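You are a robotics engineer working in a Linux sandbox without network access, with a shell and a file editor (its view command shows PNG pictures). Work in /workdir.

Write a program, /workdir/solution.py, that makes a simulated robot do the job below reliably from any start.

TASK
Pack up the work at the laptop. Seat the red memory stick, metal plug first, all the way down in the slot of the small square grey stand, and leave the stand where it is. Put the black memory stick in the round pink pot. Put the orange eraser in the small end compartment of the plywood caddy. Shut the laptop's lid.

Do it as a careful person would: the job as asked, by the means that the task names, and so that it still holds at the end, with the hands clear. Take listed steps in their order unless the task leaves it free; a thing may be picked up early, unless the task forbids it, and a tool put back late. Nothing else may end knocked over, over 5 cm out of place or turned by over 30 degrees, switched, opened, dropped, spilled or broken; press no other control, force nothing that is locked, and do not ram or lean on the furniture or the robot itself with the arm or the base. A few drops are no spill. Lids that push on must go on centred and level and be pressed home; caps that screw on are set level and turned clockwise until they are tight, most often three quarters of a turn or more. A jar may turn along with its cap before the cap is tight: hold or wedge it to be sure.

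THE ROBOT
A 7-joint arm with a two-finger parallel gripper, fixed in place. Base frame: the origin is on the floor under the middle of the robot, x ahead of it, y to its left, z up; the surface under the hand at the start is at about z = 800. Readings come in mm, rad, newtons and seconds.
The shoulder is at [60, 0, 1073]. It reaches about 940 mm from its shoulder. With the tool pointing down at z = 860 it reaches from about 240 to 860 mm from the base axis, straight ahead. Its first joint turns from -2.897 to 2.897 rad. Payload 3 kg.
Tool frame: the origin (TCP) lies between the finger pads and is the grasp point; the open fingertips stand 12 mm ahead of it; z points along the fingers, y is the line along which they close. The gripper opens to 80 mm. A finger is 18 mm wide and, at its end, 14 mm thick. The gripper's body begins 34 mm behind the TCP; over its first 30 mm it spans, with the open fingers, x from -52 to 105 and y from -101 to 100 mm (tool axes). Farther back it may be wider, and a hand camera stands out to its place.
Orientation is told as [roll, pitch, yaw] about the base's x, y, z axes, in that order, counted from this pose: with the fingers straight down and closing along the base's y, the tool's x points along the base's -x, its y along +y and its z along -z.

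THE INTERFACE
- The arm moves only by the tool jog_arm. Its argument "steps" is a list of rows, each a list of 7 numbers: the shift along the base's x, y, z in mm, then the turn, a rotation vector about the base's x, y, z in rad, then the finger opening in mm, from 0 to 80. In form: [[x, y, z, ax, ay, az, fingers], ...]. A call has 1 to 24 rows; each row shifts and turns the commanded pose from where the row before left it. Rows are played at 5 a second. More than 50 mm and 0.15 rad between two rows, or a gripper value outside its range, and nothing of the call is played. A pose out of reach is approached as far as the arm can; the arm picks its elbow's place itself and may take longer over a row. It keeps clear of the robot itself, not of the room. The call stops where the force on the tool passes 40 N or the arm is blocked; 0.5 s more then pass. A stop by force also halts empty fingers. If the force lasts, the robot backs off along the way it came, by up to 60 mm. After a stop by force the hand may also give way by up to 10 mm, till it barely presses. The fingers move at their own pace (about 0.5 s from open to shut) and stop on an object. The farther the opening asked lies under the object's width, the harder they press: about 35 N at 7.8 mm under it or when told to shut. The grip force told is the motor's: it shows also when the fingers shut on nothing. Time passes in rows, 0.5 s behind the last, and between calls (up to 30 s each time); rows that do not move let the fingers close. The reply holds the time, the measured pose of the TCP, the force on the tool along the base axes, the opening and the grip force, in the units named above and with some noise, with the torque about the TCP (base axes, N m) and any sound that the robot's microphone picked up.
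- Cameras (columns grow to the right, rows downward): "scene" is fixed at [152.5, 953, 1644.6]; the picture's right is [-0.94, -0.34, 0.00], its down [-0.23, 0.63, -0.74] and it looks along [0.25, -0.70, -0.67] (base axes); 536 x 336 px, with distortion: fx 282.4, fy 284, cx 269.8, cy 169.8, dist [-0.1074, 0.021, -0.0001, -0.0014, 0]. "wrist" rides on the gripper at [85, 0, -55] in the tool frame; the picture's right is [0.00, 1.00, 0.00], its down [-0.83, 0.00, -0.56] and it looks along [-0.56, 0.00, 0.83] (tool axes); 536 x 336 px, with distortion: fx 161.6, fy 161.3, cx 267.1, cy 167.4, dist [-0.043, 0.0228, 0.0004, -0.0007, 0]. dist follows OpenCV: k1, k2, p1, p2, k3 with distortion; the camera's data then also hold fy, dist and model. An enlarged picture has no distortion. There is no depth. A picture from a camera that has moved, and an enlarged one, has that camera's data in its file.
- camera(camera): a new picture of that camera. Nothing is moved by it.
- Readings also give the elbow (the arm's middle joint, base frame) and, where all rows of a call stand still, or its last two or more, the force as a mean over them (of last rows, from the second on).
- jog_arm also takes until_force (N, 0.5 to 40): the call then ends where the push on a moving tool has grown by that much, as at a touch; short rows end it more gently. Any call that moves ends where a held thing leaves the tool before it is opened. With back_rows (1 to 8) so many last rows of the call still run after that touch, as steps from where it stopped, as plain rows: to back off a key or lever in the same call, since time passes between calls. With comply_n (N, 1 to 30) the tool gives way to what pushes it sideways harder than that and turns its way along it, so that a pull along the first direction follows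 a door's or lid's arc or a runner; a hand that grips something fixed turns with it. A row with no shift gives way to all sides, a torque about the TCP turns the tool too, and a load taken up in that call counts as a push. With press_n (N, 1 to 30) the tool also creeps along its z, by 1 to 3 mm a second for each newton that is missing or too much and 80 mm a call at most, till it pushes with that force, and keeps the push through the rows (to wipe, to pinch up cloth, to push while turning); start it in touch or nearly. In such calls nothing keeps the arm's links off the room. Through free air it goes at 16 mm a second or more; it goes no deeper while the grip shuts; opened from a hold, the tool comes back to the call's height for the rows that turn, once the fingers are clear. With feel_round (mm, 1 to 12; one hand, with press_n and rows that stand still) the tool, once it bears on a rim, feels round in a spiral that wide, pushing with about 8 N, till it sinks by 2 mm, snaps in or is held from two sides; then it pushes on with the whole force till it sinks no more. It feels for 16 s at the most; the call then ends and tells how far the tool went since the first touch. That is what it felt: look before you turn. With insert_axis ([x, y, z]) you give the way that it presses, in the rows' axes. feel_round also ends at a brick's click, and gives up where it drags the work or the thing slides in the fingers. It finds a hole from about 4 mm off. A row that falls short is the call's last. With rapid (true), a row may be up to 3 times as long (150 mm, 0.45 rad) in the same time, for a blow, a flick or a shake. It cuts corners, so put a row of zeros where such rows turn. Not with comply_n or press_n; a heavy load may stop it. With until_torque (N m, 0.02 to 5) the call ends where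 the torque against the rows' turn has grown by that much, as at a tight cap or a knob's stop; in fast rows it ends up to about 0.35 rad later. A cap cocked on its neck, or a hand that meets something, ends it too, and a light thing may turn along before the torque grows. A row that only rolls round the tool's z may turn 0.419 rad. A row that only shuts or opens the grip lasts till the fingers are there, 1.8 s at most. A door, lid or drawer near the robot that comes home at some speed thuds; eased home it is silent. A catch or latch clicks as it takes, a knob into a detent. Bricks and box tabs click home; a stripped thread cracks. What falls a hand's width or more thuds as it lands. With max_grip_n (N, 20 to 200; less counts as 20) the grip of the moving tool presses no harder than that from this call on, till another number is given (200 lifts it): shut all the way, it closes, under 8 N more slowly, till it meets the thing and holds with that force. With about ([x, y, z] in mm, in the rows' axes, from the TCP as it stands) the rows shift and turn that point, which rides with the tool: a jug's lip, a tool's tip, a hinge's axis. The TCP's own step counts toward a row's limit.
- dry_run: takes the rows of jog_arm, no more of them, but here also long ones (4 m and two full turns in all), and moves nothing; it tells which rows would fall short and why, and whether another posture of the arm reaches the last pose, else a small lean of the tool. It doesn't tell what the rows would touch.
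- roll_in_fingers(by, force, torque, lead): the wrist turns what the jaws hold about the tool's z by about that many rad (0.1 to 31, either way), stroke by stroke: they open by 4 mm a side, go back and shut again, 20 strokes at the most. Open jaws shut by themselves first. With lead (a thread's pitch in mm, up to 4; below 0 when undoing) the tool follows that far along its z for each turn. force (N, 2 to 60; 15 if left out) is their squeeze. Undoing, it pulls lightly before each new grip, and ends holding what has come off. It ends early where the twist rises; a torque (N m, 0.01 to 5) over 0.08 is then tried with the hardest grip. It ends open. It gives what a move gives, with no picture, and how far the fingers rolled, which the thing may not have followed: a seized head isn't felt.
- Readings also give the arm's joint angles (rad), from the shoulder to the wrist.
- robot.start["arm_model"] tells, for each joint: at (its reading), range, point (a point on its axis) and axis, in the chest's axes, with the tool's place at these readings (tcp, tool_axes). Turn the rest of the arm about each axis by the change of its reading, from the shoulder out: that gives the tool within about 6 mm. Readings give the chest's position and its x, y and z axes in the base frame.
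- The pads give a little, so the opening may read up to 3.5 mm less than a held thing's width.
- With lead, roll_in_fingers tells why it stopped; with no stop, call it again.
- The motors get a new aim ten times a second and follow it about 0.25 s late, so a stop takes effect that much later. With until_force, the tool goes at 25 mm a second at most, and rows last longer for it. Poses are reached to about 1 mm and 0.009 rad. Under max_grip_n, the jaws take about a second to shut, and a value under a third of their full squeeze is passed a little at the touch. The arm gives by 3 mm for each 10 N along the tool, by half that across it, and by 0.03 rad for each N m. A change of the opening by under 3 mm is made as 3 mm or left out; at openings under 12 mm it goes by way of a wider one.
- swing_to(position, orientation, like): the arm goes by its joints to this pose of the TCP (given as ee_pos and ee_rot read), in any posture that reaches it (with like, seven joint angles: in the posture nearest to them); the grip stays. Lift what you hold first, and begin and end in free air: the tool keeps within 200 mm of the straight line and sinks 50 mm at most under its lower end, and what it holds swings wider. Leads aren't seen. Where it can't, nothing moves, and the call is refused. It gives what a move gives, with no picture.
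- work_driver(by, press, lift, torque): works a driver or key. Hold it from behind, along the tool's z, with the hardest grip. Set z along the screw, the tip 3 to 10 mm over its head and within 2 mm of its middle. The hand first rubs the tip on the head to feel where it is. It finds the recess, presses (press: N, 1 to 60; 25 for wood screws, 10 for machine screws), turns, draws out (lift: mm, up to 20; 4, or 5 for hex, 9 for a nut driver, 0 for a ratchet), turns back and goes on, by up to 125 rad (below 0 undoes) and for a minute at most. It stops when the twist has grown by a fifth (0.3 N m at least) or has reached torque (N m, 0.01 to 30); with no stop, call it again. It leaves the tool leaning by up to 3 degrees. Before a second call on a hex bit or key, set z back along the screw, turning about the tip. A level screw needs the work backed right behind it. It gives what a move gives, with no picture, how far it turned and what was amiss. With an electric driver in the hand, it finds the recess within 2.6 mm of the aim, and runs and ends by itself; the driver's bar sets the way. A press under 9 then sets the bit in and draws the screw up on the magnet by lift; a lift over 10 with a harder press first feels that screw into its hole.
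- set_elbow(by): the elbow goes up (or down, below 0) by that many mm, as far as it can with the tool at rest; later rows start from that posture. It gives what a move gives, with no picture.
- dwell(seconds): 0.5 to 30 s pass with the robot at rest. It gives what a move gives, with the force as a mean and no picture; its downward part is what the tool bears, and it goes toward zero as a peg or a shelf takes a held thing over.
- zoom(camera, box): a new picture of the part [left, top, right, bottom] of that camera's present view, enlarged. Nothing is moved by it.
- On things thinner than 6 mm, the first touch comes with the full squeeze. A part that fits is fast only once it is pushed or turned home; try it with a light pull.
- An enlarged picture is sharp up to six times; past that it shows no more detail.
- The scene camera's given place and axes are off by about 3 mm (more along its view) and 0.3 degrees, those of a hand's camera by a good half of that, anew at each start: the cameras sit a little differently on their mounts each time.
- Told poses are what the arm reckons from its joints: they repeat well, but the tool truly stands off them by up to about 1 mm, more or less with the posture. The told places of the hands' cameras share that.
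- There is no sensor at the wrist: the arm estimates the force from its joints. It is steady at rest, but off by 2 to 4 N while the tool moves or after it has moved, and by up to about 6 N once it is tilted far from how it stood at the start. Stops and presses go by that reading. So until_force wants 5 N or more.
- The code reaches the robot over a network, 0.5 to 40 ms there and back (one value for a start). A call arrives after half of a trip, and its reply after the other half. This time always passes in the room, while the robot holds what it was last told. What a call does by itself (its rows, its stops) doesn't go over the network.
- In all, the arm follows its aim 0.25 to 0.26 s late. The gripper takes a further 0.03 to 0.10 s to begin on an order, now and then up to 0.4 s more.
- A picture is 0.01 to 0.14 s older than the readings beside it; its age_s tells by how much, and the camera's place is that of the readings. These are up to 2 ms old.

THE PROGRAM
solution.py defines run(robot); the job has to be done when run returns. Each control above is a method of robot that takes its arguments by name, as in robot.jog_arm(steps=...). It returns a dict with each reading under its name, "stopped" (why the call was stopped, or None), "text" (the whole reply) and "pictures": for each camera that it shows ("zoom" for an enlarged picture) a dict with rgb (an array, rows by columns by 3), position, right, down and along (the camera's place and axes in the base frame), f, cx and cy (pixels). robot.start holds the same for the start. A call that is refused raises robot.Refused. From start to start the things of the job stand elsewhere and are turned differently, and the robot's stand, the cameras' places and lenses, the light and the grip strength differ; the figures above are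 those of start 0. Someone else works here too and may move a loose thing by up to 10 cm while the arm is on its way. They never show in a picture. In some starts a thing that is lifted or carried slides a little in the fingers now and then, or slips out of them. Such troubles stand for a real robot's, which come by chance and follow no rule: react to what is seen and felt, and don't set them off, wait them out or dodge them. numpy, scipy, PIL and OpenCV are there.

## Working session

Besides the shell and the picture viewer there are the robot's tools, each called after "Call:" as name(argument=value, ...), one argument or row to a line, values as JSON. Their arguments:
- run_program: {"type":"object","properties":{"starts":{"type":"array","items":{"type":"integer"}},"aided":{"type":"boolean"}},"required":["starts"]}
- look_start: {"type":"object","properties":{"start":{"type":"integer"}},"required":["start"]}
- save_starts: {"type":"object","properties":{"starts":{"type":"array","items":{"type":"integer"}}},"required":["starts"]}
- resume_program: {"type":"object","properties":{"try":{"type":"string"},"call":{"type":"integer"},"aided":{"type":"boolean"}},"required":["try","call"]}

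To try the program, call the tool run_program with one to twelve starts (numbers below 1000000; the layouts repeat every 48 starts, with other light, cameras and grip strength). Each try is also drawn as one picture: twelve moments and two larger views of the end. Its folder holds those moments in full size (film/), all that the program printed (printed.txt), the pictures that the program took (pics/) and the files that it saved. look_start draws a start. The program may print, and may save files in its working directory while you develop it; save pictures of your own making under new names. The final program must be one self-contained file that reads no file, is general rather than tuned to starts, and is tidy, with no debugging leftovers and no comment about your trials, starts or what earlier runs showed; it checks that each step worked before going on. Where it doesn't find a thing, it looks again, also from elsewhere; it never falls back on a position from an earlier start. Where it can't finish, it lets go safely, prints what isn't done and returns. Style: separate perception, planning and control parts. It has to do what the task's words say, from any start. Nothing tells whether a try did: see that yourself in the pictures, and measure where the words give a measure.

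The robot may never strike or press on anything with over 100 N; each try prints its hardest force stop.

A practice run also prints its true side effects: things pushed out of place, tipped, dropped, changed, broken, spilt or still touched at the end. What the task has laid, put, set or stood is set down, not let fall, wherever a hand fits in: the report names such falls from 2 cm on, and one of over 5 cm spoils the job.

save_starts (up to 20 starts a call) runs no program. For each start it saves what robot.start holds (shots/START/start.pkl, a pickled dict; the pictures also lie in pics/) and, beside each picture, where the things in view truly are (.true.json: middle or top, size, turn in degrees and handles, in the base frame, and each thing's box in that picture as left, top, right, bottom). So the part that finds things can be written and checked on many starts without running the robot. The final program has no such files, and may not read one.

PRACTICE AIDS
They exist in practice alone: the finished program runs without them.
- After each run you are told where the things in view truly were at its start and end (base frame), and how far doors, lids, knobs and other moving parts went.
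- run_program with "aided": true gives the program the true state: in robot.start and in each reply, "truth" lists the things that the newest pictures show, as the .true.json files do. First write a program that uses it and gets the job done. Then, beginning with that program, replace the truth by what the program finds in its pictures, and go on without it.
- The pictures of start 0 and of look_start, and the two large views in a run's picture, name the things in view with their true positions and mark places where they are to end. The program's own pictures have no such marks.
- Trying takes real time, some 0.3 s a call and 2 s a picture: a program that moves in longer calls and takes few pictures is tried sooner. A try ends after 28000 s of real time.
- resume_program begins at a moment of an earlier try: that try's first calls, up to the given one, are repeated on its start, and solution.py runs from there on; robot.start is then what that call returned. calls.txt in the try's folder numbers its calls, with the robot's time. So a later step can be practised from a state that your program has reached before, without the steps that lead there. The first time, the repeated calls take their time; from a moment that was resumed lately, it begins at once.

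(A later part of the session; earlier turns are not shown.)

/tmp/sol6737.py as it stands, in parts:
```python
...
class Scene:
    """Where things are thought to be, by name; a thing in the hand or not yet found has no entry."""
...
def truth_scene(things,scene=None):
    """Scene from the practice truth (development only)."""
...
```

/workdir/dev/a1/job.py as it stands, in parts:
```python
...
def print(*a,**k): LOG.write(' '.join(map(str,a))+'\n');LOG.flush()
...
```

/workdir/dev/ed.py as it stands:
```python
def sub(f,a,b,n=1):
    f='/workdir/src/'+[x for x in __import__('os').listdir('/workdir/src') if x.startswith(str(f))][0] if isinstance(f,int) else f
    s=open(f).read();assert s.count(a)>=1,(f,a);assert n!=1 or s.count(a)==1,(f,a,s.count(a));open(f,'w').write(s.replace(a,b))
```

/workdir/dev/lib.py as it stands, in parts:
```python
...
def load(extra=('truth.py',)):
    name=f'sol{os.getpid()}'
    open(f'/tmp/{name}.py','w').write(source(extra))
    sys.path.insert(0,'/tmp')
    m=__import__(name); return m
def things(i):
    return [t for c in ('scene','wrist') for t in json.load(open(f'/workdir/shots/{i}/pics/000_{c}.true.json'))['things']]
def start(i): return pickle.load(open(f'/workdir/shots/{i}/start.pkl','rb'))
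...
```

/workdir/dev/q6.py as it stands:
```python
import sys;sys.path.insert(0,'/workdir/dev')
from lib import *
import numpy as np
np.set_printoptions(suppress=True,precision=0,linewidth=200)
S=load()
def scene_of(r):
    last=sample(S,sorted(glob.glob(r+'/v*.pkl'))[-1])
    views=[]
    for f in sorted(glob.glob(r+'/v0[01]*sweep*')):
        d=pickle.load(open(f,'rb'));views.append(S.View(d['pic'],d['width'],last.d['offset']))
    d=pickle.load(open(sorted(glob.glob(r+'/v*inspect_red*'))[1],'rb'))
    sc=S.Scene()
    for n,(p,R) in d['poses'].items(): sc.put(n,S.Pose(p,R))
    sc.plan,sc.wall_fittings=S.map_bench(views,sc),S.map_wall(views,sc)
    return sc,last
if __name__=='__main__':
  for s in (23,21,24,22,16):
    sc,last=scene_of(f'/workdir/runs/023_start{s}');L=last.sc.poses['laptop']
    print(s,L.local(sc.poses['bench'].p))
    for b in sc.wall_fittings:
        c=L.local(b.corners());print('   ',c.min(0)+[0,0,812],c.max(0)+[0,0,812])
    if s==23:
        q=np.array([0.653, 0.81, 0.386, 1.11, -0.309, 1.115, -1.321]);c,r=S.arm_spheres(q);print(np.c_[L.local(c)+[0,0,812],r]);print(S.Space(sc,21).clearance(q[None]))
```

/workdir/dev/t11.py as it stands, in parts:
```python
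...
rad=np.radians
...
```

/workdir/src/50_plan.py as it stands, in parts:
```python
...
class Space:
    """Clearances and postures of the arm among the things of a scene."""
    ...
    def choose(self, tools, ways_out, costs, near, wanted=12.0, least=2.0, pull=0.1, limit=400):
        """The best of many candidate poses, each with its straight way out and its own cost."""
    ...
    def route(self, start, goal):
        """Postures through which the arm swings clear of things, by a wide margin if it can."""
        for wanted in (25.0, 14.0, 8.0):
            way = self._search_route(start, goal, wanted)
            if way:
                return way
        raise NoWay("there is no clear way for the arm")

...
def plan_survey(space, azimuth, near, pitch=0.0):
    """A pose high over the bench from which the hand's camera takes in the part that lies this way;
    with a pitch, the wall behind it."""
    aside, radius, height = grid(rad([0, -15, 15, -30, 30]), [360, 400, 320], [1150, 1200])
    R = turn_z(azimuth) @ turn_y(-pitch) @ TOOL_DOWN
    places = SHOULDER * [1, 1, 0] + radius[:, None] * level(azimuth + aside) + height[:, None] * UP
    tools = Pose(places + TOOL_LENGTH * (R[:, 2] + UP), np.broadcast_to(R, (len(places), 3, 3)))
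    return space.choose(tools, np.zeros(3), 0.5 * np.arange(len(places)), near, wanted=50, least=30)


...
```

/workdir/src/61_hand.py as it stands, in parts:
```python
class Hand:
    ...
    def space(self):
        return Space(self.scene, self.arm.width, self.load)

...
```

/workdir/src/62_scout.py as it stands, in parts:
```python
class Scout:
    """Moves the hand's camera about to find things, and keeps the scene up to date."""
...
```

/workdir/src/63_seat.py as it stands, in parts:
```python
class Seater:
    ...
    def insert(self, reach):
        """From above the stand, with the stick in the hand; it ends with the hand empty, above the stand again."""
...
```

```bash
cd /workdir && export OMP_NUM_THREADS=1 OPENBLAS_NUM_THREADS=1; python3 - <<'E'
import sys;sys.path.insert(0,'dev')
from ed import sub
sub(63,'ENTERED, HOME = 1.3, 10.3','ENTERED, HOME = 1.3, 10.6')
sub(63,'((28, self.HOME - 0.5), (36, self.HOME - 1.0))','((28, self.HOME), (36, self.HOME - 0.9))')
E
cat dev/t11.py; python3 dev/q6.py 2>&1 | head -22; cat > dev/q15.py <<'E'
import sys;sys.path.insert(0,'/workdir/dev')
from lib import *
import numpy as np,time
np.set_printoptions(suppress=True,precision=1,linewidth=200)
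S=load()
for i in (15,63,0,79,1,86):
    q=np.array(start(i)['joint angles']);d=S.truth_scene(things(i)).poses['laptop'].yaw;sp=S.Space(S.Scene(),80)
    for az,p in S.rad(S.Scout.SWEEP):
        r=S.plan_survey(sp,d+az,q,p);w=sp.route(q,r.joints);q=r.joints;print(i,r.tool.p,r.index,len(w),r.joints)
E
python3 dev/q15.py
```

```text
from lib import *; S=load(); import numpy as np,time
rad=np.radians
for i in map(int,sys.argv[1:]):
    sc=S.truth_scene(things(i));q=np.array(start(i)['joint angles']);out=f'{i:2d} ';t=time.time()
    def go(r,op,load=None):
        global q,out
        t1=time.time()
        try: w=S.Space(sc,op,load).route(q,r.joints)
        except S.NoWay: w=[];out+='ROUTE! '
        if time.time()-t1>4: out+=f'(t{time.time()-t1:.0f})'
        q=r.joints
    def look(name):
        global out
        h,r,d,sl=S.Scout.LOOKS.get(name,S.Scout.SMALL_LOOK)
        try: go(S.plan_look(S.Space(sc,34),np.r_[sc.poses[name].p[:2],800+h]+r*S.level(np.arange(8)*np.pi/4),d,q,sl),34)
        except S.NoWay: out+='LOOK! '
    def do(tag,tr):
        global out
        n=tr.load.shape.name;go(tr.pick,S.open_for(tr.load.width));del sc.poses[n];go(tr.place,tr.load.width,tr.load);th=sc.poses[n]=tr.place.tool@tr.load.in_tool
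        out+=f'{tag} {tr.pick.cost:.0f}/{tr.place.cost:.0f} '
        if tag in('pot','cad'): out+=f'g{tr.place.clearance:.0f} m{th.place(tr.load.shape.middle)[2]-810:.0f} '
    def step(tag,sh,plan,limit):
        global out
        for k in range(2):
            look(sh.name)
            try:
                tr=plan(sc,q)
                if tr.cost<limit or k: return do(tag,tr)
                out+=f'[{tr.cost:.0f}]'
            except S.NoWay as e:
                if k: out+=f'{tag} NO {e}';return
            try: do('rel',S.plan_relocation(sc,sh,q))
            except S.NoWay as e: out+=f'rel NO {e}'
    step('up',S.RED_STICK,S.plan_red_upright,22);look('stand');step('seat',S.RED_STICK,S.plan_red_into_stand,99);out+='| '
    look('pot');step('pot',S.BLACK_STICK,S.plan_black_into_pot,22);look('pot');out+='| '
    look('caddy');step('cad',S.ERASER,S.plan_eraser_into_caddy,20);look('caddy')
    r,side=S.plan_shut_lid(sc,q);go(r,0)
    print(out,f'{time.time()-t:.0f}s',flush=True)
23 [380. 436. -12.]
    [ 314. -556.  910.] [ 380. -308. 1090.]
    [314. 384. 914.] [380. 460. 994.]
    [315. 944. 966.] [ 381. 1004. 1014.]
    [ 315. 1032.  998.] [ 381. 1080. 1026.]
    [ 315. 1148.  926.] [ 381. 1424. 1090.]
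    [ 280. -556. 1090.] [ 380. -312. 1145.]
    [ 280.  584. 1090.] [ 380.  604. 1145.]
    [ 281. 1116. 1090.] [ 381. 1424. 1145.]
    [ 200. -556. 1145.] [ 380. -312. 1195.]
    [ 200.  580. 1145.] [ 380.  608. 1195.]
    [ 201. 1116. 1145.] [ 381. 1424. 1195.]
    [ 125. -556. 1195.] [ 380. -308. 1700.]
    [ 125.  572. 1195.] [ 381. 1424. 1700.]
[[ 152.  442. 1198.   54.]
 [ 191.  463. 1205.   50.]
 [ 138.  500. 1197.   52.]
 [ 146.  549. 1190.   37.]
 [ 133.  546. 1215.   37.]
 [ 122.  543. 1177.   37.]
 [ 228.  473. 1249.   48.]
 [  77.  528. 1213.   42.]
15 [  60.   529.6 1238.3] 0 1 [ 2.  -0.5 -0.5  2.5 -0.8  0.2  0.6]
15 [ 250.8  305.3 1150. ] 0 1 [ 1.2 -0.6 -0.1  2.5 -0.1  1.3  0.1]
15 [  28.6  358.6 1150. ] 0 1 [ 2.5 -0.8 -0.6  2.4 -0.4  1.4  0.4]Traceback (most recent call last):
  File "/workdir/dev/q15.py", line 9, in <module>
    r=S.plan_survey(sp,d+az,q,p);w=sp.route(q,r.joints);q=r.joints;print(i,r.tool.p,r.index,len(w),r.joints)
                                   ~~~~~~~~^^^^^^^^^^^^
  File "/tmp/sol6794.py", line 1383, in route
    raise NoWay("there is no clear way for the arm")
sol6794.NoWay: there is no clear way for the arm
```

```bash
cd /workdir && export OMP_NUM_THREADS=1 OPENBLAS_NUM_THREADS=1; sed -i 's/r=S.plan_survey(sp,d+az,q,p);w=sp.route(q,r.joints);q=r.joints;print(i,r.tool.p,r.index,len(w),r.joints)/r=S.plan_survey(sp,d+az,q,p);print(i,r.tool.p,r.index,r.joints,round(r.cost,1),sp.clearance(np.linspace(q,r.joints,6)));q=r.joints/' dev/q15.py; python3 dev/q15.py | head -8;  sed -i 's/near, wanted=50, least=30)/near, wanted=50, least=30, pull=1.5)/' src/50_plan.py;python3 dev/q15.py
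```

```text
15 [  60.   529.6 1238.3] 0 [ 2.  -0.5 -0.5  2.5 -0.8  0.2  0.6] 1.2 [-85.8 -63.7 -36.8  -0.6  42.   55. ]
15 [ 250.8  305.3 1150. ] 0 [ 1.2 -0.6 -0.1  2.5 -0.1  1.3  0.1] 0.5 [55. 55. 55. 55. 55. 55.]
15 [  28.6  358.6 1150. ] 0 [ 2.5 -0.8 -0.6  2.4 -0.4  1.4  0.4] 1.1 [55.  55.  54.9 52.1 46.  31.7]
15 [-121.6  356.4 1150. ] 8 [-2.6 -1.4 -0.9  2.3 -1.   2.   0.7] 9.6 [ 31.7  55.   55.  -85.  -74.4  17.5]
63 [  60.   529.6 1238.3] 0 [ 2.  -0.5 -0.5  2.5 -0.8  0.2  0.6] 1.1 [12.7 14.9 24.6 40.9 55.  55. ]
63 [ 250.8  305.3 1150. ] 0 [ 1.2 -0.6 -0.1  2.5 -0.1  1.3  0.1] 0.5 [55. 55. 55. 55. 55. 55.]
63 [  28.6  358.6 1150. ] 0 [ 2.5 -0.8 -0.6  2.4 -0.4  1.4  0.4] 1.1 [55.  55.  54.9 52.1 46.  31.7]
63 [-121.6  356.4 1150. ] 8 [-2.6 -1.4 -0.9  2.3 -1.   2.   0.7] 9.6 [ 31.7  55.   55.  -85.  -74.4  17.5]
15 [  60.   529.6 1238.3] 0 [ 1.7 -0.5 -0.1  2.5 -0.2  0.1  0.2] 10.0 [-85.8 -65.  -44.9 -21.    6.   35.2]
15 [ 250.8  305.3 1150. ] 0 [ 1.4 -0.7 -0.3  2.5 -0.2  1.3  0.2] 4.0 [35.2 41.6 49.9 55.  55.  55. ]
15 [  28.6  358.6 1150. ] 0 [ 2.2 -0.7 -0.5  2.5 -0.3  1.4  0.3] 3.9 [55.  55.  55.  48.4 36.1 23.7]
15 [ -23.2  391.3 1150. ] 20 [ 2.7 -0.7 -0.7  2.3 -0.4  1.4 -0.1] 15.2 [23.7 23.3 23.1 23.  23.2 23.5]
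63 [  60.   529.6 1238.3] 0 [ 1.7 -0.5 -0.1  2.5 -0.2  0.1  0.2] 8.8 [12.7  8.9  8.9 13.1 21.9 35.2]
63 [ 250.8  305.3 1150. ] 0 [ 1.4 -0.7 -0.3  2.5 -0.2  1.3  0.2] 4.0 [35.2 41.6 49.9 55.  55.  55. ]
63 [  28.6  358.6 1150. ] 0 [ 2.2 -0.7 -0.5  2.5 -0.3  1.4  0.3] 3.9 [55.  55.  55.  48.4 36.1 23.7]
63 [ -23.2  391.3 1150. ] 20 [ 2.7 -0.7 -0.7  2.3 -0.4  1.4 -0.1] 15.2 [23.7 23.3 23.1 23.  23.2 23.5]
0 [ 589.6    0.  1288.3] 1 [ 0.3 -0.5 -0.3  2.4 -0.4  0.3  0.3] 4.9 [ 3.5  7.3 12.1 17.9 24.6 31.9]
0 [ 365.3 -190.8 1150. ] 0 [ 0.1 -0.8 -0.5  2.4 -0.4  1.4  0.4] 4.1 [31.9 31.7 32.3 33.8 36.1 39.3]
0 [ 418.6   31.4 1150. ] 0 [ 0.8 -0.8 -0.5  2.4 -0.4  1.4  0.4] 1.7 [39.3 55.  55.  55.  55.  55. ]
0 [ 327.5  240.9 1150. ] 0 [ 1.4 -0.8 -0.5  2.4 -0.4  1.4  0.4] 1.7 [55. 55. 55. 55. 55. 55.]
79 [ 589.6    0.  1288.3] 1 [ 0.3 -0.5 -0.3  2.4 -0.4  0.3  0.3] 7.9 [-15.4  -9.3  -0.2  10.4  21.4  31.9]
79 [ 365.3 -190.8 1150. ] 0 [ 0.1 -0.8 -0.5  2.4 -0.4  1.4  0.4] 4.1 [31.9 31.7 32.3 33.8 36.1 39.3]
79 [ 418.6   31.4 1150. ] 0 [ 0.8 -0.8 -0.5  2.4 -0.4  1.4  0.4] 1.7 [39.3 55.  55.  55.  55.  55. ]
79 [ 327.5  240.9 1150. ] 0 [ 1.4 -0.8 -0.5  2.4 -0.4  1.4  0.4] 1.7 [55. 55. 55. 55. 55. 55.]
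1 [ 434.5  374.5 1288.3] 1 [ 0.8 -0.5 -0.   2.4 -0.1  0.3  0. ] 7.1 [19.8 39.7 55.  55.  55.  50.6]
1 [ 410.8   81.  1150. ] 0 [ 0.5 -0.6 -0.2  2.5 -0.1  1.3  0.1] 3.7 [50.6 49.8 48.4 46.5 44.2 41.4]
1 [ 291.4  275.8 1150. ] 0 [ 1.1 -0.6 -0.2  2.5 -0.1  1.3  0.1] 1.3 [41.4 54.9 55.  55.  55.  55. ]
1 [  78.8  359.5 1150. ] 0 [ 2.  -0.7 -0.4  2.5 -0.2  1.3  0.2] 3.1 [55.  55.  55.  55.  41.3 28.6]
86 [ 434.5  374.5 1288.3] 1 [ 0.7 -0.5  0.1  2.4  0.1  0.3 -0.1] 8.7 [-89.  -62.5 -23.2  19.4  45.1  33.9]
86 [ 410.8   81.  1150. ] 0 [ 0.5 -0.6 -0.2  2.5 -0.1  1.3  0.1] 4.4 [33.9 35.4 36.9 38.5 40.  41.4]
86 [ 291.4  275.8 1150. ] 0 [ 1.1 -0.6 -0.2  2.5 -0.1  1.3  0.1] 1.3 [41.4 54.9 55.  55.  55.  55. ]
86 [  78.8  359.5 1150. ] 0 [ 2.  -0.7 -0.4  2.5 -0.2  1.3  0.2] 3.1 [55.  55.  55.  55.  41.3 28.6]
```

```bash
cd /workdir && export OMP_NUM_THREADS=1 OPENBLAS_NUM_THREADS=1; python3 - <<'E'
import sys;sys.path.insert(0,'dev')
from ed import sub
sub(50,'''    return space.choose(tools, np.zeros(3), 0.5 * np.arange(len(places)), near, wanted=50, least=30, pull=1.5)''',
'''    costs = 6 * np.abs(aside) + np.abs(radius - 360) / 20 + (height - 1150) / 50
    return space.choose(tools, np.zeros(3), costs, near, wanted=50, least=30, pull=0.5)''')
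E
python3 dev/q15.py | cut -c1-130 | head -12; cd dev; (python3 t11.py $(seq 0 19) > /tmp/a.txt 2>&1 &  python3 t11.py $(seq 20 39) > /tmp/b.txt 2>&1; wait); cat /tmp/a.txt /tmp/b.txt
```

```text
15 [  60.   529.6 1238.3] 0 [ 1.7 -0.5 -0.1  2.5 -0.2  0.1  0.2] 3.8 [-85.8 -65.  -44.9 -21.    6.   35.2]
15 [ 250.8  305.3 1150. ] 0 [ 1.3 -0.7 -0.3  2.5 -0.2  1.3  0.2] 1.4 [35.2 41.  48.3 55.  55.  55. ]
15 [  28.6  358.6 1150. ] 0 [ 2.3 -0.7 -0.5  2.5 -0.3  1.4  0.3] 2.1 [55.  55.  55.  48.8 39.7 26.5]
15 [ -23.2  391.3 1150. ] 20 [ 2.7 -0.7 -0.7  2.3 -0.4  1.4 -0.1] 8.5 [26.5 25.6 25.  24.6 24.3 23.5]
63 [  60.   529.6 1238.3] 0 [ 1.7 -0.5 -0.1  2.5 -0.2  0.1  0.2] 3.4 [12.7  8.9  8.9 13.1 21.9 35.2]
63 [ 250.8  305.3 1150. ] 0 [ 1.3 -0.7 -0.3  2.5 -0.2  1.3  0.2] 1.4 [35.2 41.  48.3 55.  55.  55. ]
63 [  28.6  358.6 1150. ] 0 [ 2.3 -0.7 -0.5  2.5 -0.3  1.4  0.3] 2.1 [55.  55.  55.  48.8 39.7 26.5]
63 [ -23.2  391.3 1150. ] 20 [ 2.7 -0.7 -0.7  2.3 -0.4  1.4 -0.1] 8.5 [26.5 25.6 25.  24.6 24.3 23.5]
0 [ 589.6    0.  1238.3] 0 [ 0.3 -0.5 -0.3  2.5 -0.5  0.2  0.4] 2.2 [ 3.5  6.7 11.6 18.  25.6 34.1]
0 [ 365.3 -190.8 1150. ] 0 [ 0.1 -0.8 -0.5  2.4 -0.4  1.4  0.4] 1.8 [34.1 32.3 31.8 32.7 35.2 39.3]
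0 [ 418.6   31.4 1150. ] 0 [ 0.5 -0.7 -0.4  2.5 -0.2  1.3  0.2] 0.8 [39.3 44.7 49.9 54.8 55.  55. ]
0 [ 327.5  240.9 1150. ] 0 [ 1.2 -0.7 -0.4  2.5 -0.2  1.3  0.2] 0.6 [55. 55. 55. 55. 55. 55.]
 0 up 1/3 seat 0/0 | pot 0/5 g14 m31 | cad 5/8 g9 m24  12s
 1 up 6/4 seat 1/1 | pot 2/5 g14 m31 | cad 2/9 g7 m25  12s
 2 up 4/4 seat 1/0 | pot 7/5 g14 m31 | rel 4/3 cad 0/17 g6 m37  30s
 3 rel 2/1 up 0/3 seat 1/1 | rel 2/1 pot 0/5 g14 m31 | rel 4/2 cad 0/10 g8 m27  19s
 4 up 4/4 seat 0/0 | pot 3/9 g47 m37 | rel 5/3 cad 0/10 g8 m28  15s
 5 up 4/4 seat 0/0 | pot 3/9 g47 m37 | cad 0/10 g8 m28  11s
 6 rel 2/1 up 0/3 seat 0/0 | pot 3/9 g55 m37 | cad 2/10 g6 m26  12s
 7 up 2/3 seat 2/0 | pot 1/5 g14 m31 | rel 0/2 cad 0/11 g8 m28  11s
 8 up 2/3 seat 0/0 | pot 1/5 g14 m31 | cad 1/11 g8 m28  9s
 9 up 2/2 seat 0/0 | pot 4/7 g27 m33 | cad 2/13 g6 m30  9s
10 up 2/2 seat 0/0 | pot 6/7 g27 m33 | cad 2/11 g5 m24  11s
11 rel 2/1 up 0/4 seat 1/1 | pot 4/7 g27 m33 | [23]rel 0/1 cad 0/22 g3 m40  29s
12 up 1/3 seat 1/0 | pot 0/5 g14 m31 | cad 2/11 g5 m26  9s
13 up 4/4 seat 0/0 | rel 2/1 pot 1/5 g14 m31 | cad 2/10 g6 m26  14s
14 up 4/4 seat 0/0 | pot 0/5 g14 m31 | cad 2/10 g8 m27  9s
15 up 3/4 seat 0/0 | pot 5/7 g27 m33 | cad 1/11 g5 m25  16s
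16 up 1/3 seat 0/0 | pot 0/5 g14 m31 | rel 3/2 cad 0/9 g9 m27  11s
17 up 4/4 seat 0/0 | pot 0/5 g14 m31 | rel 5/3 cad 0/10 g7 m27  13s
18 up 5/4 seat 1/0 | pot 0/5 g14 m31 | cad 6/9 g6 m25  9s
19 up 2/3 seat 2/3 | pot 1/5 g14 m31 | cad 0/10 g8 m27  10s
20 up 1/3 seat 0/0 | pot 0/5 g14 m31 | cad 1/9 g6 m24  12s
21 up 4/4 seat 0/0 | pot 7/5 g14 m31 | cad 2/13 g5 m29  28s
22 up 4/4 seat 0/0 | pot 0/5 g14 m31 | rel 4/3 cad 0/10 g8 m27  14s
23 rel 2/1 up 1/2 seat 1/1 | rel 4/1 pot 1/5 g14 m31 | cad 0/9 g6 m24  22s
24 up 2/3 seat 0/0 | pot 1/5 g14 m31 | [21]rel 0/1 cad 0/18 g6 m40  30s
25 up 2/3 seat 0/0 | rel 2/1 pot 0/5 g14 m31 | cad 0/13 g7 m31  11s
26 up 1/3 seat 0/0 | pot 0/5 g14 m31 | cad 4/8 g8 m23  8s
27 up 1/3 seat 1/1 | pot 0/5 g14 m31 | cad 3/8 g7 m23  8s
28 up 4/4 seat 0/0 | pot 7/5 g14 m31 | cad 0/10 g8 m28  14s
29 up 2/3 seat 0/0 | rel 2/1 pot 0/5 g14 m31 | rel 0/2 cad 0/11 g5 m26  13s
30 up 2/4 seat 2/3 | pot 2/5 g14 m31 | rel 1/2 cad 0/12 g6 m28  15s
31 rel 3/1 up 0/3 seat 0/0 | pot 5/7 g27 m33 | cad 2/10 g5 m24  13s
32 up 4/4 seat 0/0 | pot 0/5 g14 m31 | cad 0/13 g5 m28  9s
33 up 2/4 seat 1/1 | pot 1/5 g14 m31 | cad 0/9 g7 m25  11s
34 up 2/2 seat 0/1 | pot 5/7 g27 m33 | cad 1/9 g6 m23  11s
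35 up 3/4 seat 0/0 | pot 1/5 g14 m31 | cad 1/9 g9 m26  10s
36 up 4/4 seat 0/0 | pot 0/5 g14 m31 | cad 0/8 g6 m23  10s
37 up 2/4 seat 0/0 | rel 2/1 pot 0/5 g14 m31 | cad 1/9 g9 m26  12s
38 rel 0/1 up 0/3 seat 1/2 | pot 2/5 g14 m31 | cad 6/11 g5 m26  12s
39 up 2/2 seat 0/0 | rel 2/1 pot 0/5 g14 m31 | cad 2/13 g6 m29  13s
```

```bash
cd /workdir && export OMP_NUM_THREADS=1 OPENBLAS_NUM_THREADS=1 && python3 dev/mk.py truth.py dbg.py && wc -l solution.py src/*.py && cat dev/mk.py && cat dev/sum.py
```

```text
  2536 solution.py
   144 src/10_head.py
   128 src/20_robot.py
   152 src/30_things.py
   164 src/40_view.py
   144 src/41_fit.py
    99 src/42_room.py
   334 src/43_things.py
   665 src/50_plan.py
   103 src/60_arm.py
    92 src/61_hand.py
   132 src/62_scout.py
   105 src/63_seat.py
   146 src/70_job.py
  4944 total
import sys; sys.path.insert(0,'/workdir/dev')
from lib import *
open('/workdir/solution.py','w').write(source(sys.argv[1:]))
import sys,glob,re,ast
for r in sorted(glob.glob(f'/workdir/runs/{sys.argv[1]}_*'),key=lambda r:int(r.split('start')[-1])):
    L=open(r+'/log.txt').read().splitlines();o=[];n=sum('sank' in l for l in L)
    for l in L:
        m=re.search(r'inspect_(\w*) err (\[.*\]) (\S+)',l)
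        if m:
            e=ast.literal_eval(m[2]);lim={'caddy':5,'laptop_':5,'pot':3}.get(m[1],2.6)
            if sum(x*x for x in e)**.5>lim or abs(float(m[3]))>2.2 or ('lid' in l and float(l.split()[-1]) not in (0,1,97,98,99,100,101,102,103)): o.append(l)
        elif re.search(r'cost (\d+)\+(\d+)',l):
            a,b=map(int,re.search(r'cost (\d+)\+(\d+)',l).groups());z=int(l.split()[-1])
            if a+b>19 or 'reloc' in l or z>45: o.append(l)
        elif 'depth_seen' in l:
            if l.endswith('None') or float(l.split()[-1])<10.4: o.append(l)
        elif not re.search(r'lean_in|DONE|let go|entered|heard snap|pushed 1[01]|bench \(|END \[\]|inspect_\w* at ',l): o.append(l)
    print('==',r.split('/')[-1],'tries',n,L[-1] if 'END []' in L[-1] else 'FAILED')
    for l in o[:int(sys.argv[2]) if len(sys.argv)>2 else 14]: print('  ',l[:170])
    if len(o)>14: print('   ...',len(o))
```

```bash
cd /workdir && cat src/60_arm.py src/61_hand.py
```

```text
# ======================================================================================
# Control
# ======================================================================================

class Arm:
    """The robot's controls. It keeps track of the commanded pose, from which all rows are counted."""
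    ROWS_IN_CALL, TURN_IN_ROW = 24, 0.1

    def __init__(self, robot):
        self.robot = robot
        self._read(robot.start)
        self.aim, self.opening = self.tool, self.width
        first = self.picture("wrist")
        self.lens, self.camera_offset, self.wood = Lens.of(first), np.zeros(3), wood_colour([first])

    def _read(self, reply):
        attitude = Rotation.from_euler("xyz", reply["ee_rot"]).as_matrix() @ TOOL_DOWN
        self.tool = Pose(np.array(reply["ee_pos"], float), attitude)
        self.joints = np.array(reply["joint angles"], float)
        self.width = float(reply["width"])

    def _call(self, control, **arguments):
        try:
            reply = getattr(self.robot, control)(**arguments)
        except self.robot.Refused as refusal:
            raise NoWay(f"the robot refused to move ({refusal})")
        if "ee_pos" in reply:
            self._read(reply)
        return reply

    def follow(self, path, **options):
        """Plays one row for each pose of the path. Tells whether the tool got to its end."""
        for begin in range(0, len(path.p), self.ROWS_IN_CALL):
            part = path[begin:begin + self.ROWS_IN_CALL]
            places, attitudes = np.vstack([self.aim.p, part.p]), np.concatenate([self.aim.R[None], part.R])
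            turns = rotvec(attitudes[1:] @ np.swapaxes(attitudes[:-1], 1, 2))
            rows = np.c_[np.diff(places, axis=0), turns, np.full(len(turns), self.opening)]
            reply = self._call("jog_arm", steps=rows.tolist(), **options)
            if reply["stopped"]:
                on_line = "on the row's line" in reply["stopped"]
                self.aim = nearest_on(Pose(places, attitudes), self.tool.p) if on_line else self.tool
                return False
            self.aim = part[-1]
        return True

    def line(self, goal, step=15.0, **options):
        """Goes straight to a pose. Tells whether the tool got there."""
        distance, angle = self.aim.gap(goal)
        rows = int(np.ceil(max(distance / step, angle / self.TURN_IN_ROW, 1)))
        return self.follow(self.aim.towards(goal, np.arange(1, rows + 1) / rows), **options)

    def shift(self, by, step=15.0, **options):
        return self.line(self.aim.shifted(by), step, **options)

    def rest(self, rows=2):
        self.follow(self.aim.towards(self.aim, np.zeros(rows)))

    def set_opening(self, opening):
        if abs(opening - self.opening) > 0.5:
            self.opening = float(opening)
            self.rest(3)

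    def swing(self, joints):
        """Goes to a nearby posture, by rows if a swing is refused. Tells whether the arm got there."""
        tool, _ = arm_frames(joints)
        angles = Rotation.from_matrix(tool.R @ TOOL_DOWN).as_euler("xyz")
        try:
            reply = self._call("swing_to", position=tool.p.tolist(), orientation=angles.tolist(), like=joints.tolist())
        except NoWay:
            way = np.linspace(self.joints, joints, 2 + int(np.abs(joints - self.joints).sum() / 0.045))
            return self.follow(arm_frames(way[1:])[0]) and np.abs(self.joints - joints).max() < 0.35
        self.aim = self.tool if reply["stopped"] else tool
        return not reply["stopped"]

    def picture(self, camera):
        return self._call("camera", camera=camera)["pictures"][camera]

    def calibrate(self, shots):
        """Learns the hand camera's offset and colours from wide pictures, each with the fingers' opening."""
        self.wood = wood_colour([picture for picture, _ in shots])
        offsets = [camera_offset(View(*shot)) for shot in shots if shot[1] > WIDE_OPEN / 2]
        self.camera_offset = np.median(offsets or [self.camera_offset], 0)

    def view(self, picture, opening):
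        return View(picture, opening, self.camera_offset, self.wood)

    def photo(self):
        return self.view(self.picture("wrist"), self.width)

    def close_up(self, point, radius):
        """An enlarged picture from the hand's camera that shows this much round a point."""
        box = self.lens.window((self.tool @ CAMERA_IN_TOOL).local(point), radius)
        return self.view(self._call("zoom", camera="wrist", box=box.tolist())["pictures"]["zoom"], self.width)


def nearest_on(path, point):
    """The pose on a path that lies nearest to a point."""
    steps = np.diff(path.p, axis=0)
    shares = np.clip(dot(point - path.p[:-1], steps) / np.maximum(dot(steps, steps), 1e-9), 0, 1)
    k = norm(path.p[:-1] + shares[:, None] * steps - point).argmin()
    return path[k].towards(path[k + 1], shares[k:k + 1])[0]


class Hand:
    """Takes the tool through the scene, picks things up and lets go of them, and knows what it holds."""

    def __init__(self, arm, scene):
        self.arm, self.scene, self.load = arm, scene, None

    def space(self):
        return Space(self.scene, self.arm.width, self.load)

    def check_hold(self):
        """Notes the loss of a thing that has slipped out."""
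        if self.load and self.arm.width < self.load.width - 5:
            name, self.load = self.load.shape.name, None
            self.scene.leads[name] = [self.arm.tool.p]
            raise Setback(f"the {name} slipped out of the fingers")

    def travel(self, reach):
        """Goes to where the straight way into a pose begins."""
        for joints in in_short_legs([self.arm.joints] + self.space().route(self.arm.joints, reach.joints)):
            arrived = self.arm.swing(joints)
            self.check_hold()
            if not arrived:
                self.scene.barred.append(joints)
                raise NoWay("the arm didn't get through")

    def move_in(self, reach, slack, short_by=0.0):
        """Goes feelingly down the straight way into a pose. A touch within the slack of its end counts as arrival,
        and is told by False."""
        goal = reach.tool.shifted(short_by * UP)
        arrived = self.arm.line(goal, step=6, until_force=8)
        self.check_hold()
        if not arrived and norm(self.arm.tool.p - goal.p) > slack:
            self.move_out(reach)
            raise NoWay("the hand met something on its way in")
        return arrived

    def move_out(self, reach):
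        """Leaves by the way in, wherever along it the tool has got."""
        way = unit(reach.way_out)
        rest = (reach.entry.p - self.arm.aim.p) @ way
        if not self.arm.shift(rest * way, step=8, until_force=12):
            self.arm.line(reach.entry, step=4)
        self.check_hold()

    def take(self, reach, load):
        """From the beginning of the way in: grips a thing and lifts it."""
        if not self.move_in(reach, slack=3.5):
            self.arm.shift(1.2 * UP)
        self.arm.set_opening(0)
        if not -3.5 < self.arm.width - load.width < 2:
            self.arm.set_opening(open_for(load.width))
            self.move_out(reach)
            raise NoWay(f"the jaws didn't close on the {load.shape.name}")
        self.load = load
        del self.scene.poses[load.shape.name]
        self.arm.line(reach.entry)
        self.check_hold()

    def let_go(self, reach, opening):
        """Eases the jaws open and leaves. Tells the pose in which the thing was let go."""
        pose, self.load = self.arm.tool @ self.load.in_tool, None
        self.arm.set_opening(min(self.arm.width + 3, opening))
        self.arm.set_opening(opening)
        self.move_out(reach)
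        return pose

    def set_down(self, reach):
        """Lowers the load until the bench bears it, and lets go."""
        name = self.load.shape.name
        self.travel(reach)
        if self.move_in(reach, slack=8, short_by=6):
            self.arm.shift(-16 * UP, step=1, until_force=5)
        self.check_hold()
        self.scene.put(name, self.let_go(reach, open_for(self.load.width)))

    def get_empty(self):
        """Sets down whatever is held on a free spot of the bench."""
        self.check_hold()
        if self.load:
            held_by_its_end = abs(self.load.in_tool.R[2, 0]) > 0.75 and self.load.shape is not ERASER
            plan = plan_stand_up if held_by_its_end else plan_lay_down
            self.set_down(plan(self.scene, self.load, self.arm.joints))

    def give_up_load(self):
        """The last resort: lowers the load where the hand is, until something bears it, and lets go."""
        above = self.arm.aim
        self.arm.shift((TABLE - above.p[2]) * UP, step=5, until_force=5)
        self.arm.set_opening(min(self.arm.width + 10, WIDE_OPEN))
        self.arm.line(above, until_force=12)
        self.load = None
```

```bash
cd /workdir && cat src/62_scout.py src/63_seat.py src/70_job.py
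```

```text
class Scout:
    """Moves the hand's camera about to find things, and keeps the scene up to date."""
    # For each loose thing the height of its middle, the radius to take in, the camera's distances and its slants.
    LOOKS = {"caddy": (50, 160, [320, 370], (14, 26, 0, 38)), "pot": (25, 50, [200, 240], (0, 12, 24, 36))}
    SMALL_LOOK = (8, 45, [200, 240], (0, 12, 24, 36))
    SWEEP = ((0, 55), (-32, 0), (5, 0), (42, 0))      # azimuth from the bench's direction, and pitch, in degrees

    def __init__(self, hand):
        self.hand, self.arm, self.scene = hand, hand.arm, hand.scene
        self.doubted, self.trusted = set(), set()

    # ----- the room -----

    def sweep(self, direction):
        """Pictures of the wall and the bench, with their openings: an empty hand takes each with its fingers open
        and shut, so that they hide nothing."""
        shots = []
        for azimuth, pitch in rad(self.SWEEP):
            with suppress(NoWay):
                self.hand.travel(plan_survey(self.hand.space(), direction + azimuth, self.arm.joints, pitch))
            openings = [WIDE_OPEN, 0] if self.arm.opening > WIDE_OPEN / 2 else [0, WIDE_OPEN]
            for opening in [self.arm.opening] if self.hand.load else openings:
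                self.arm.set_opening(opening)
                shots.append((self.arm.picture("wrist"), self.arm.width))
        return shots

    def survey(self):
        """Finds the bench, the laptop and every loose thing that shows, and maps what else is in the way."""
        bench = find_bench([View(self.arm.picture("scene")), self.arm.photo()])
        first = bench.yaw if bench else 0.0
        direction, laptop = first, None
        for next_try in rad([50, -50, 0]):
            shots = self.sweep(direction)
            self.arm.calibrate(shots)
            views = [self.arm.view(*shot) for shot in shots]
            bench = find_bench(views)
            laptop = spot_laptop(views, bench) if bench else None
            if laptop and abs(wrap(bench.yaw - direction)) < rad(15):
                break
            direction = bench.yaw if laptop else first + next_try
        if laptop is None:
            raise NotFound("the bench with the laptop was not found")
        self.scene.poses.update(bench=bench, laptop=laptop)
        self._map(views)
        self.scene.leads = {name: likely_spots(views, name, bench) for name in SPOT_MARKS}
        for name in ("laptop", "caddy", "pot", "stand", "eraser", "black stick", "red stick"):
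            with suppress(NoWay):
                self.inspect_laptop() if name == "laptop" else self.inspect(name, far_and_wide=False)
        self._map(views)

    def _map(self, views):
        self.scene.wall_fittings = []
        self.scene.plan, self.scene.wall_fittings = map_bench(views, self.scene), map_wall(views, self.scene)

    # ----- loose things -----

    def look_at(self, point, radius, distances, slants):
        ring = point + radius * level(np.arange(8) * np.pi / 4)
        self.hand.travel(plan_look(self.hand.space(), ring, distances, self.arm.joints, slants))
        return self.arm.close_up(point, 1.1 * radius + 18)

    def _whereabouts(self, name, far_and_wide):
        """Points at which to look for a thing: where it is expected, then what ever wider searches turn up."""
        bench = self.scene.poses["bench"]
        yield from self.scene.leads.get(name, [])
        yield from likely_spots([self.arm.photo()], name, bench, 2)
        if far_and_wide:
            for aside in rad([0, 18]):
                views = [self.arm.view(*shot) for shot in self.sweep(bench.yaw + aside)]
                yield from likely_spots(views, name, bench, 4)
            yield from likely_spots([View(self.arm.picture("scene"))], name, bench, 2)

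    def inspect(self, name, far_and_wide=True):
        """Finds a loose thing exactly, from close by."""
        height, radius, distances, slants = self.LOOKS.get(name, self.SMALL_LOOK)
        before, tried = self.scene.poses.get(name), []
        for point in self._whereabouts(name, far_and_wide):
            point = np.r_[point[:2], TABLE + height]
            again = sum(norm(point - other) < 20 for other in tried)
            tried.append(point)
            if again >= len(slants):
                continue
            try:
                view = self.look_at(point, radius, distances, np.roll(slants, -2 * again - again // 2))
            except NoWay:
                continue
            pose = find_loose(view, name, point, 0.8 * radius, self.scene)
            if pose:
                unmoved = before and norm(before.p - pose.p) < 3
                self.trusted = self.trusted | {name} if unmoved and name in self.doubted else self.trusted - {name}
                self.doubted.discard(name)
                self.scene.put(name, pose)
                return pose
        raise NotFound(f"the {name} was not found")

    def confirms(self, name):
        """A last look from where the hand is: does the thing still lie where it was found? One that was doubted
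        before, and then found unmoved, is trusted this once."""
        pose, (height, radius, *_) = self.scene.poses[name], self.LOOKS.get(name, self.SMALL_LOOK)
        view = self.arm.close_up(np.r_[pose.p[:2], max(pose.p[2], TABLE + height)], radius + 5)
        if is_still_at(view, name, pose) or name in self.trusted:
            self.trusted.discard(name)
            return True
        self.doubted.add(name)
        return False

    def sees_inside(self, container, point, radius, shows_thing):
        """Looks down into a container, from several sides if need be, for the thing that was put into it."""
        for slants in ((0, 12), (14, 0), (24, 12)):
            pose = self.scene.poses[container]
            if shows_thing(self.look_at(pose.place(point), radius, [200, 240], slants), pose):
                return True
            self.inspect(container)
        return False

    # ----- the laptop -----

    def inspect_laptop(self):
        """Measures the laptop's pose and its lid's angle."""
        for slants in ((24, 36, 12, 48), (48, 36), (12, 0)):
            laptop = self.scene.poses["laptop"]
            lid_edge = lid_frame(laptop, self.scene.lid_angle).place([[LAPTOP_DEPTH, y * LAPTOP_HALF_WIDTH, 0] for y in (1, -1)])
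            outline = np.vstack([laptop_base_box(laptop).corners()[1::2], lid_edge])
            self.hand.travel(plan_look(self.hand.space(), outline, [400, 460, 520], self.arm.joints, slants))
            view = self.arm.photo()
            pose = fit_laptop(view, spot_laptop([view], self.scene.poses["bench"]) or laptop)
            if pose:
                self.scene.poses["laptop"], self.scene.lid_angle = pose, find_lid_angle(view, pose)
                return
        raise NotFound("the laptop was not found")


class Seater:
    """Puts the red stick's plug into the slot. The arm doesn't place as finely as the slot asks, so the stick is
    leaned: one corner of its plug dips into the slot, is drawn against the slot's corner, and guides the rest in."""
    INSETS = (1.4, 1.9, 0.9) * 2      # how far inside the slot's corner the plug's is aimed, try by try
    ENTERED, HOME = 1.3, 10.6

    def __init__(self, hand):
        self.hand, self.arm, self.scene = hand, hand.arm, hand.scene

    def insert(self, reach):
        """From above the stand, with the stick in the hand; it ends with the hand empty, above the stand again."""
        try:
            top = self._feel_top(reach)
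            for inset in self.INSETS:
                self._lean_in(SLOT_CORNERS[reach.index], inset)
                if top - self.arm.tool.p[2] > self.ENTERED:
                    break
            else:
                raise NoWay("the plug doesn't go into the slot")
        except Setback:
            self.hand.move_out(reach)
            raise
        self._push_in(top)
        self.hand.let_go(reach, open_for(self.hand.load.width))
        self.scene.put(RED_STICK.name, seated_stick(self.scene.poses["stand"]))

    def _feel_top(self, reach):
        """Rests the plug on the stand just beyond the slot, as the camera sees it. Tells the tool's height there."""
        stand = self.scene.poses["stand"]
        beyond = -9 * stand.R[:, 1] * np.sign(stand.R[:, 1] @ reach.tool.R[:, 0])
        above = reach.tool.shifted(beyond + (PLUG_LENGTH + 9) * UP)
        free = self.arm.line(above, step=8, until_force=8) and self.arm.shift(-18 * UP, step=1, until_force=6)
        self.hand.check_hold()
        if free:
            raise NoWay("the stand is not under the plug")
        return self.arm.tool.p[2]

    def _lean_in(self, corner, inset):
        """From a touch on the stand's top, one try at the slot; it ends with the plug resting, in the slot or not."""
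        stand = self.scene.poses["stand"]
        sight = sight_plug(self.arm.close_up(stand.p, 36), stand, self.hand.load.in_tool)
        if sight is None:
            raise NoWay("the stand is not where it was")
        stand, tip = sight
        self.scene.put("stand", Pose.flat(*stand.p[:2], TABLE + STAND_HEIGHT, stand.yaw))
        tool_in_tip = Pose.flat(*tip.p, stand.yaw + wrap(tip.yaw - stand.yaw, np.pi)).inverse() @ self.arm.aim

        def go(past, height, lean=1.0, **options):
            """Tells the height that the corner got to."""
            goal = stand @ corner_first(corner, past, height, lean) @ tool_in_tip
            self.arm.line(goal, **options)
            return height + self.arm.aim.p[2] - goal.p[2]

        self.arm.shift(4 * UP)
        go(-inset, 3, step=4)
        height = go(-inset, -2, step=1, until_force=6)
        go(0.7, height - 0.1, step=1)
        height = go(1.1, min(height - 0.3, -2), step=0.7, until_force=7)
        go(0.7, height, lean=0, step=1)
        self.arm.shift(-6 * UP, step=1, until_force=6)
        self.hand.check_hold()

    def _push_in(self, top):
        """Pushes harder and harder until the plug has gone all the way."""
        for force in (15, 24, 32):
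            self.arm.shift((top - PLUG_LENGTH - 4 - self.arm.aim.p[2]) * UP, step=1, until_force=force)
            if top - self.arm.tool.p[2] > self.HOME:
                return

    def _depth_seen(self):
        """How deep the plug is in, or None if the picture doesn't tell."""
        near = self.scene.poses["stand"].p
        view = self.arm.close_up(near + 10 * UP, 46)
        stand = find_plugged_stand(view, near, 30)
        if stand is None:
            return None
        self.scene.put("stand", stand)
        self.scene.put(RED_STICK.name, seated_stick(stand))
        return plug_depth(view, stand)

    def is_home(self):
        """A look from where the hand has let go."""
        return (self._depth_seen() or 0) > self.HOME

    def press_home(self):
        """Presses on a stick that stands over the slot until it is all the way down. Tells False if it hasn't entered."""
        reach = plan_push(self.scene, self.arm.joints)
        self.arm.set_opening(0)
        self.hand.travel(reach)
        planned_for, depth = self.scene.poses["stand"], self._depth_seen()
        if depth is not None and depth < self.ENTERED:
            return False
        reach = replace(reach, tool=reach.tool.shifted(self.scene.poses["stand"].p - planned_for.p))
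        for force, enough in ((28, self.HOME), (36, self.HOME - 0.9)):
            self.arm.line(reach.entry)
            if self.arm.line(reach.tool.shifted(-8 * UP), step=1.5, until_force=force):
                self.hand.move_out(reach)
                raise NoWay("the red stick is not under the fingers")
            depth_felt = PLUG_LENGTH - (self.arm.tool.p[2] - reach.tool.p[2])
            self.hand.move_out(reach)
            if (self._depth_seen() or depth_felt) > enough:
                return True
        raise NoWay("the red stick doesn't go all the way down")


# ======================================================================================
# The job
# ======================================================================================

class Job:
    """Each step looks at how things stand and does what is next; it tells True once it has seen its result."""
    ROUNDS = 16

    def __init__(self, robot):
        self.arm, self.scene = Arm(robot), Scene()
        self.hand = Hand(self.arm, self.scene)
        self.scout, self.seater = Scout(self.hand), Seater(self.hand)
        self.relocated = set()

    def run(self):
        """Tells what is not done, and why."""
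        steps = {"the red stick is not seated in its stand": self.seat_red_stick,
                 "the black stick is not in the pot": self.put_black_stick,
                 "the eraser is not in the caddy's end compartment": self.put_eraser,
                 "the laptop's lid is not shut": self.shut_lid}
        try:
            self.scout.survey()
        except NoWay as reason:
            return [f"{what}: {reason}" for what in steps]
        reasons = {what: self.persist(step) for what, step in steps.items()}
        return [f"{what}: {reason}" for what, reason in reasons.items() if reason]

    def persist(self, step):
        """Repeats a step until it is done. Tells why it isn't, or None."""
        reasons = ["its result was not seen"]
        for _ in range(self.ROUNDS):
            try:
                if step():
                    return None
            except (Setback, ValueError, IndexError) as reason:
                reasons.append(str(reason))
                self.free_hand()
                if reasons.count(reasons[-1]) >= {NotFound: 2, NoWay: 5}.get(type(reason), 8):
                    break
        return reasons[-1]

    def free_hand(self):
        for _ in range(3):
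            with suppress(Setback):
                return self.hand.get_empty()
        if self.hand.load:
            with suppress(Setback):
                self.hand.give_up_load()

    # ----- carrying -----

    def pick(self, transfer):
        name = transfer.load.shape.name
        self.arm.set_opening(open_for(transfer.load.width))
        self.hand.travel(transfer.pick)
        if not self.scout.confirms(name):
            raise Setback(f"the {name} has been moved")
        self.hand.take(transfer.pick, transfer.load)

    def pick_for(self, shape, plan, fair_cost):
        """Picks a thing up for a transfer, and tells the place planned. If it lies badly for that, it is only
        moved to a better spot, and None is told."""
        transfer = relocation = None
        with suppress(NoWay):
            transfer = plan(self.scene, self.arm.joints)
        if transfer is None or (transfer.cost > fair_cost and shape.name not in self.relocated):
            with suppress(NoWay):
                relocation = plan_relocation(self.scene, shape, self.arm.joints)
        if transfer is None and relocation is None:
            raise NoWay(f"the hand can't get at the {shape.name}")
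        self.pick(relocation or transfer)
        if relocation:
            self.hand.set_down(relocation.place)
            self.relocated.add(shape.name)
            return None
        return transfer.place

    def bring_to(self, name, place, plan_place):
        """Carries the load to above a thing, following that thing if it has been moved. Tells the place."""
        for _ in range(4):
            self.hand.travel(place)
            if self.scout.confirms(name):
                return place
            self.scout.inspect(name)
            place = plan_place(self.scene, self.hand.load, self.arm.joints)
        raise NoWay(f"the {name} doesn't stay in its place")

    def put_into(self, container, shape, plan, plan_place, fair_cost, extra_opening):
        """Tells whether the thing was let go in the container."""
        self.scout.inspect(container)
        self.scout.inspect(shape.name)
        place = self.pick_for(shape, plan, fair_cost)
        if place is None:
            return False
        place = self.bring_to(container, place, plan_place)
        self.hand.move_in(place, slack=10)
        self.scene.leads[shape.name] = [self.hand.let_go(place, self.hand.load.width + extra_opening).p]
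        return True

    # ----- the steps -----

    def seat_red_stick(self):
        stick = self.scout.inspect(RED_STICK.name)
        if not is_upright(stick):
            place = self.pick_for(RED_STICK, plan_red_upright, 22)
            if place:
                self.hand.set_down(place)
            return False
        stand = self.scout.inspect("stand")
        if norm((stick.p - stand.p)[:2]) < 6 and self.seater.press_home():
            return True
        transfer = plan_red_into_stand(self.scene, self.arm.joints)
        self.pick(transfer)
        self.seater.insert(self.bring_to("stand", transfer.place, plan_seat))
        return self.seater.is_home() or self.seater.press_home()

    def put_black_stick(self):
        return (self.put_into("pot", BLACK_STICK, plan_black_into_pot, plan_into_pot, 22, POT_RELEASE)
                and self.scout.sees_inside("pot", POT_HEIGHT * UP, 45, stick_in_pot))

    def put_eraser(self):
        mouth = np.r_[np.mean(COMPARTMENT, 0), CADDY_HEIGHT]
        return (self.put_into("caddy", ERASER, plan_eraser_into_caddy, plan_into_caddy, 20, CADDY_RELEASE)
                and self.scout.sees_inside("caddy", mouth, 65, eraser_in_caddy))

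    def shut_lid(self):
        self.scout.inspect_laptop()
        reach, arc = plan_shut_lid(self.scene, self.arm.joints)
        self.arm.set_opening(0)
        self.hand.travel(reach)
        self.hand.move_in(reach, slack=3)
        swept = self.arm.follow(arc[:-1])
        if swept:
            self.arm.line(arc[-1].shifted(-8 * UP), step=0.7, until_force=14)
            self.scene.lid_angle = 0.0
        pressed_down = swept and self.arm.tool.p[2] - arc[-1].p[2] < 3.5
        self.arm.shift(60 * UP)
        self.scout.inspect_laptop()
        return pressed_down and self.scene.lid_angle < rad(8)


def run(robot):
    undone = Job(robot).run()
    print("Not done: " + "; ".join(undone) if undone else "The job is done.")
```

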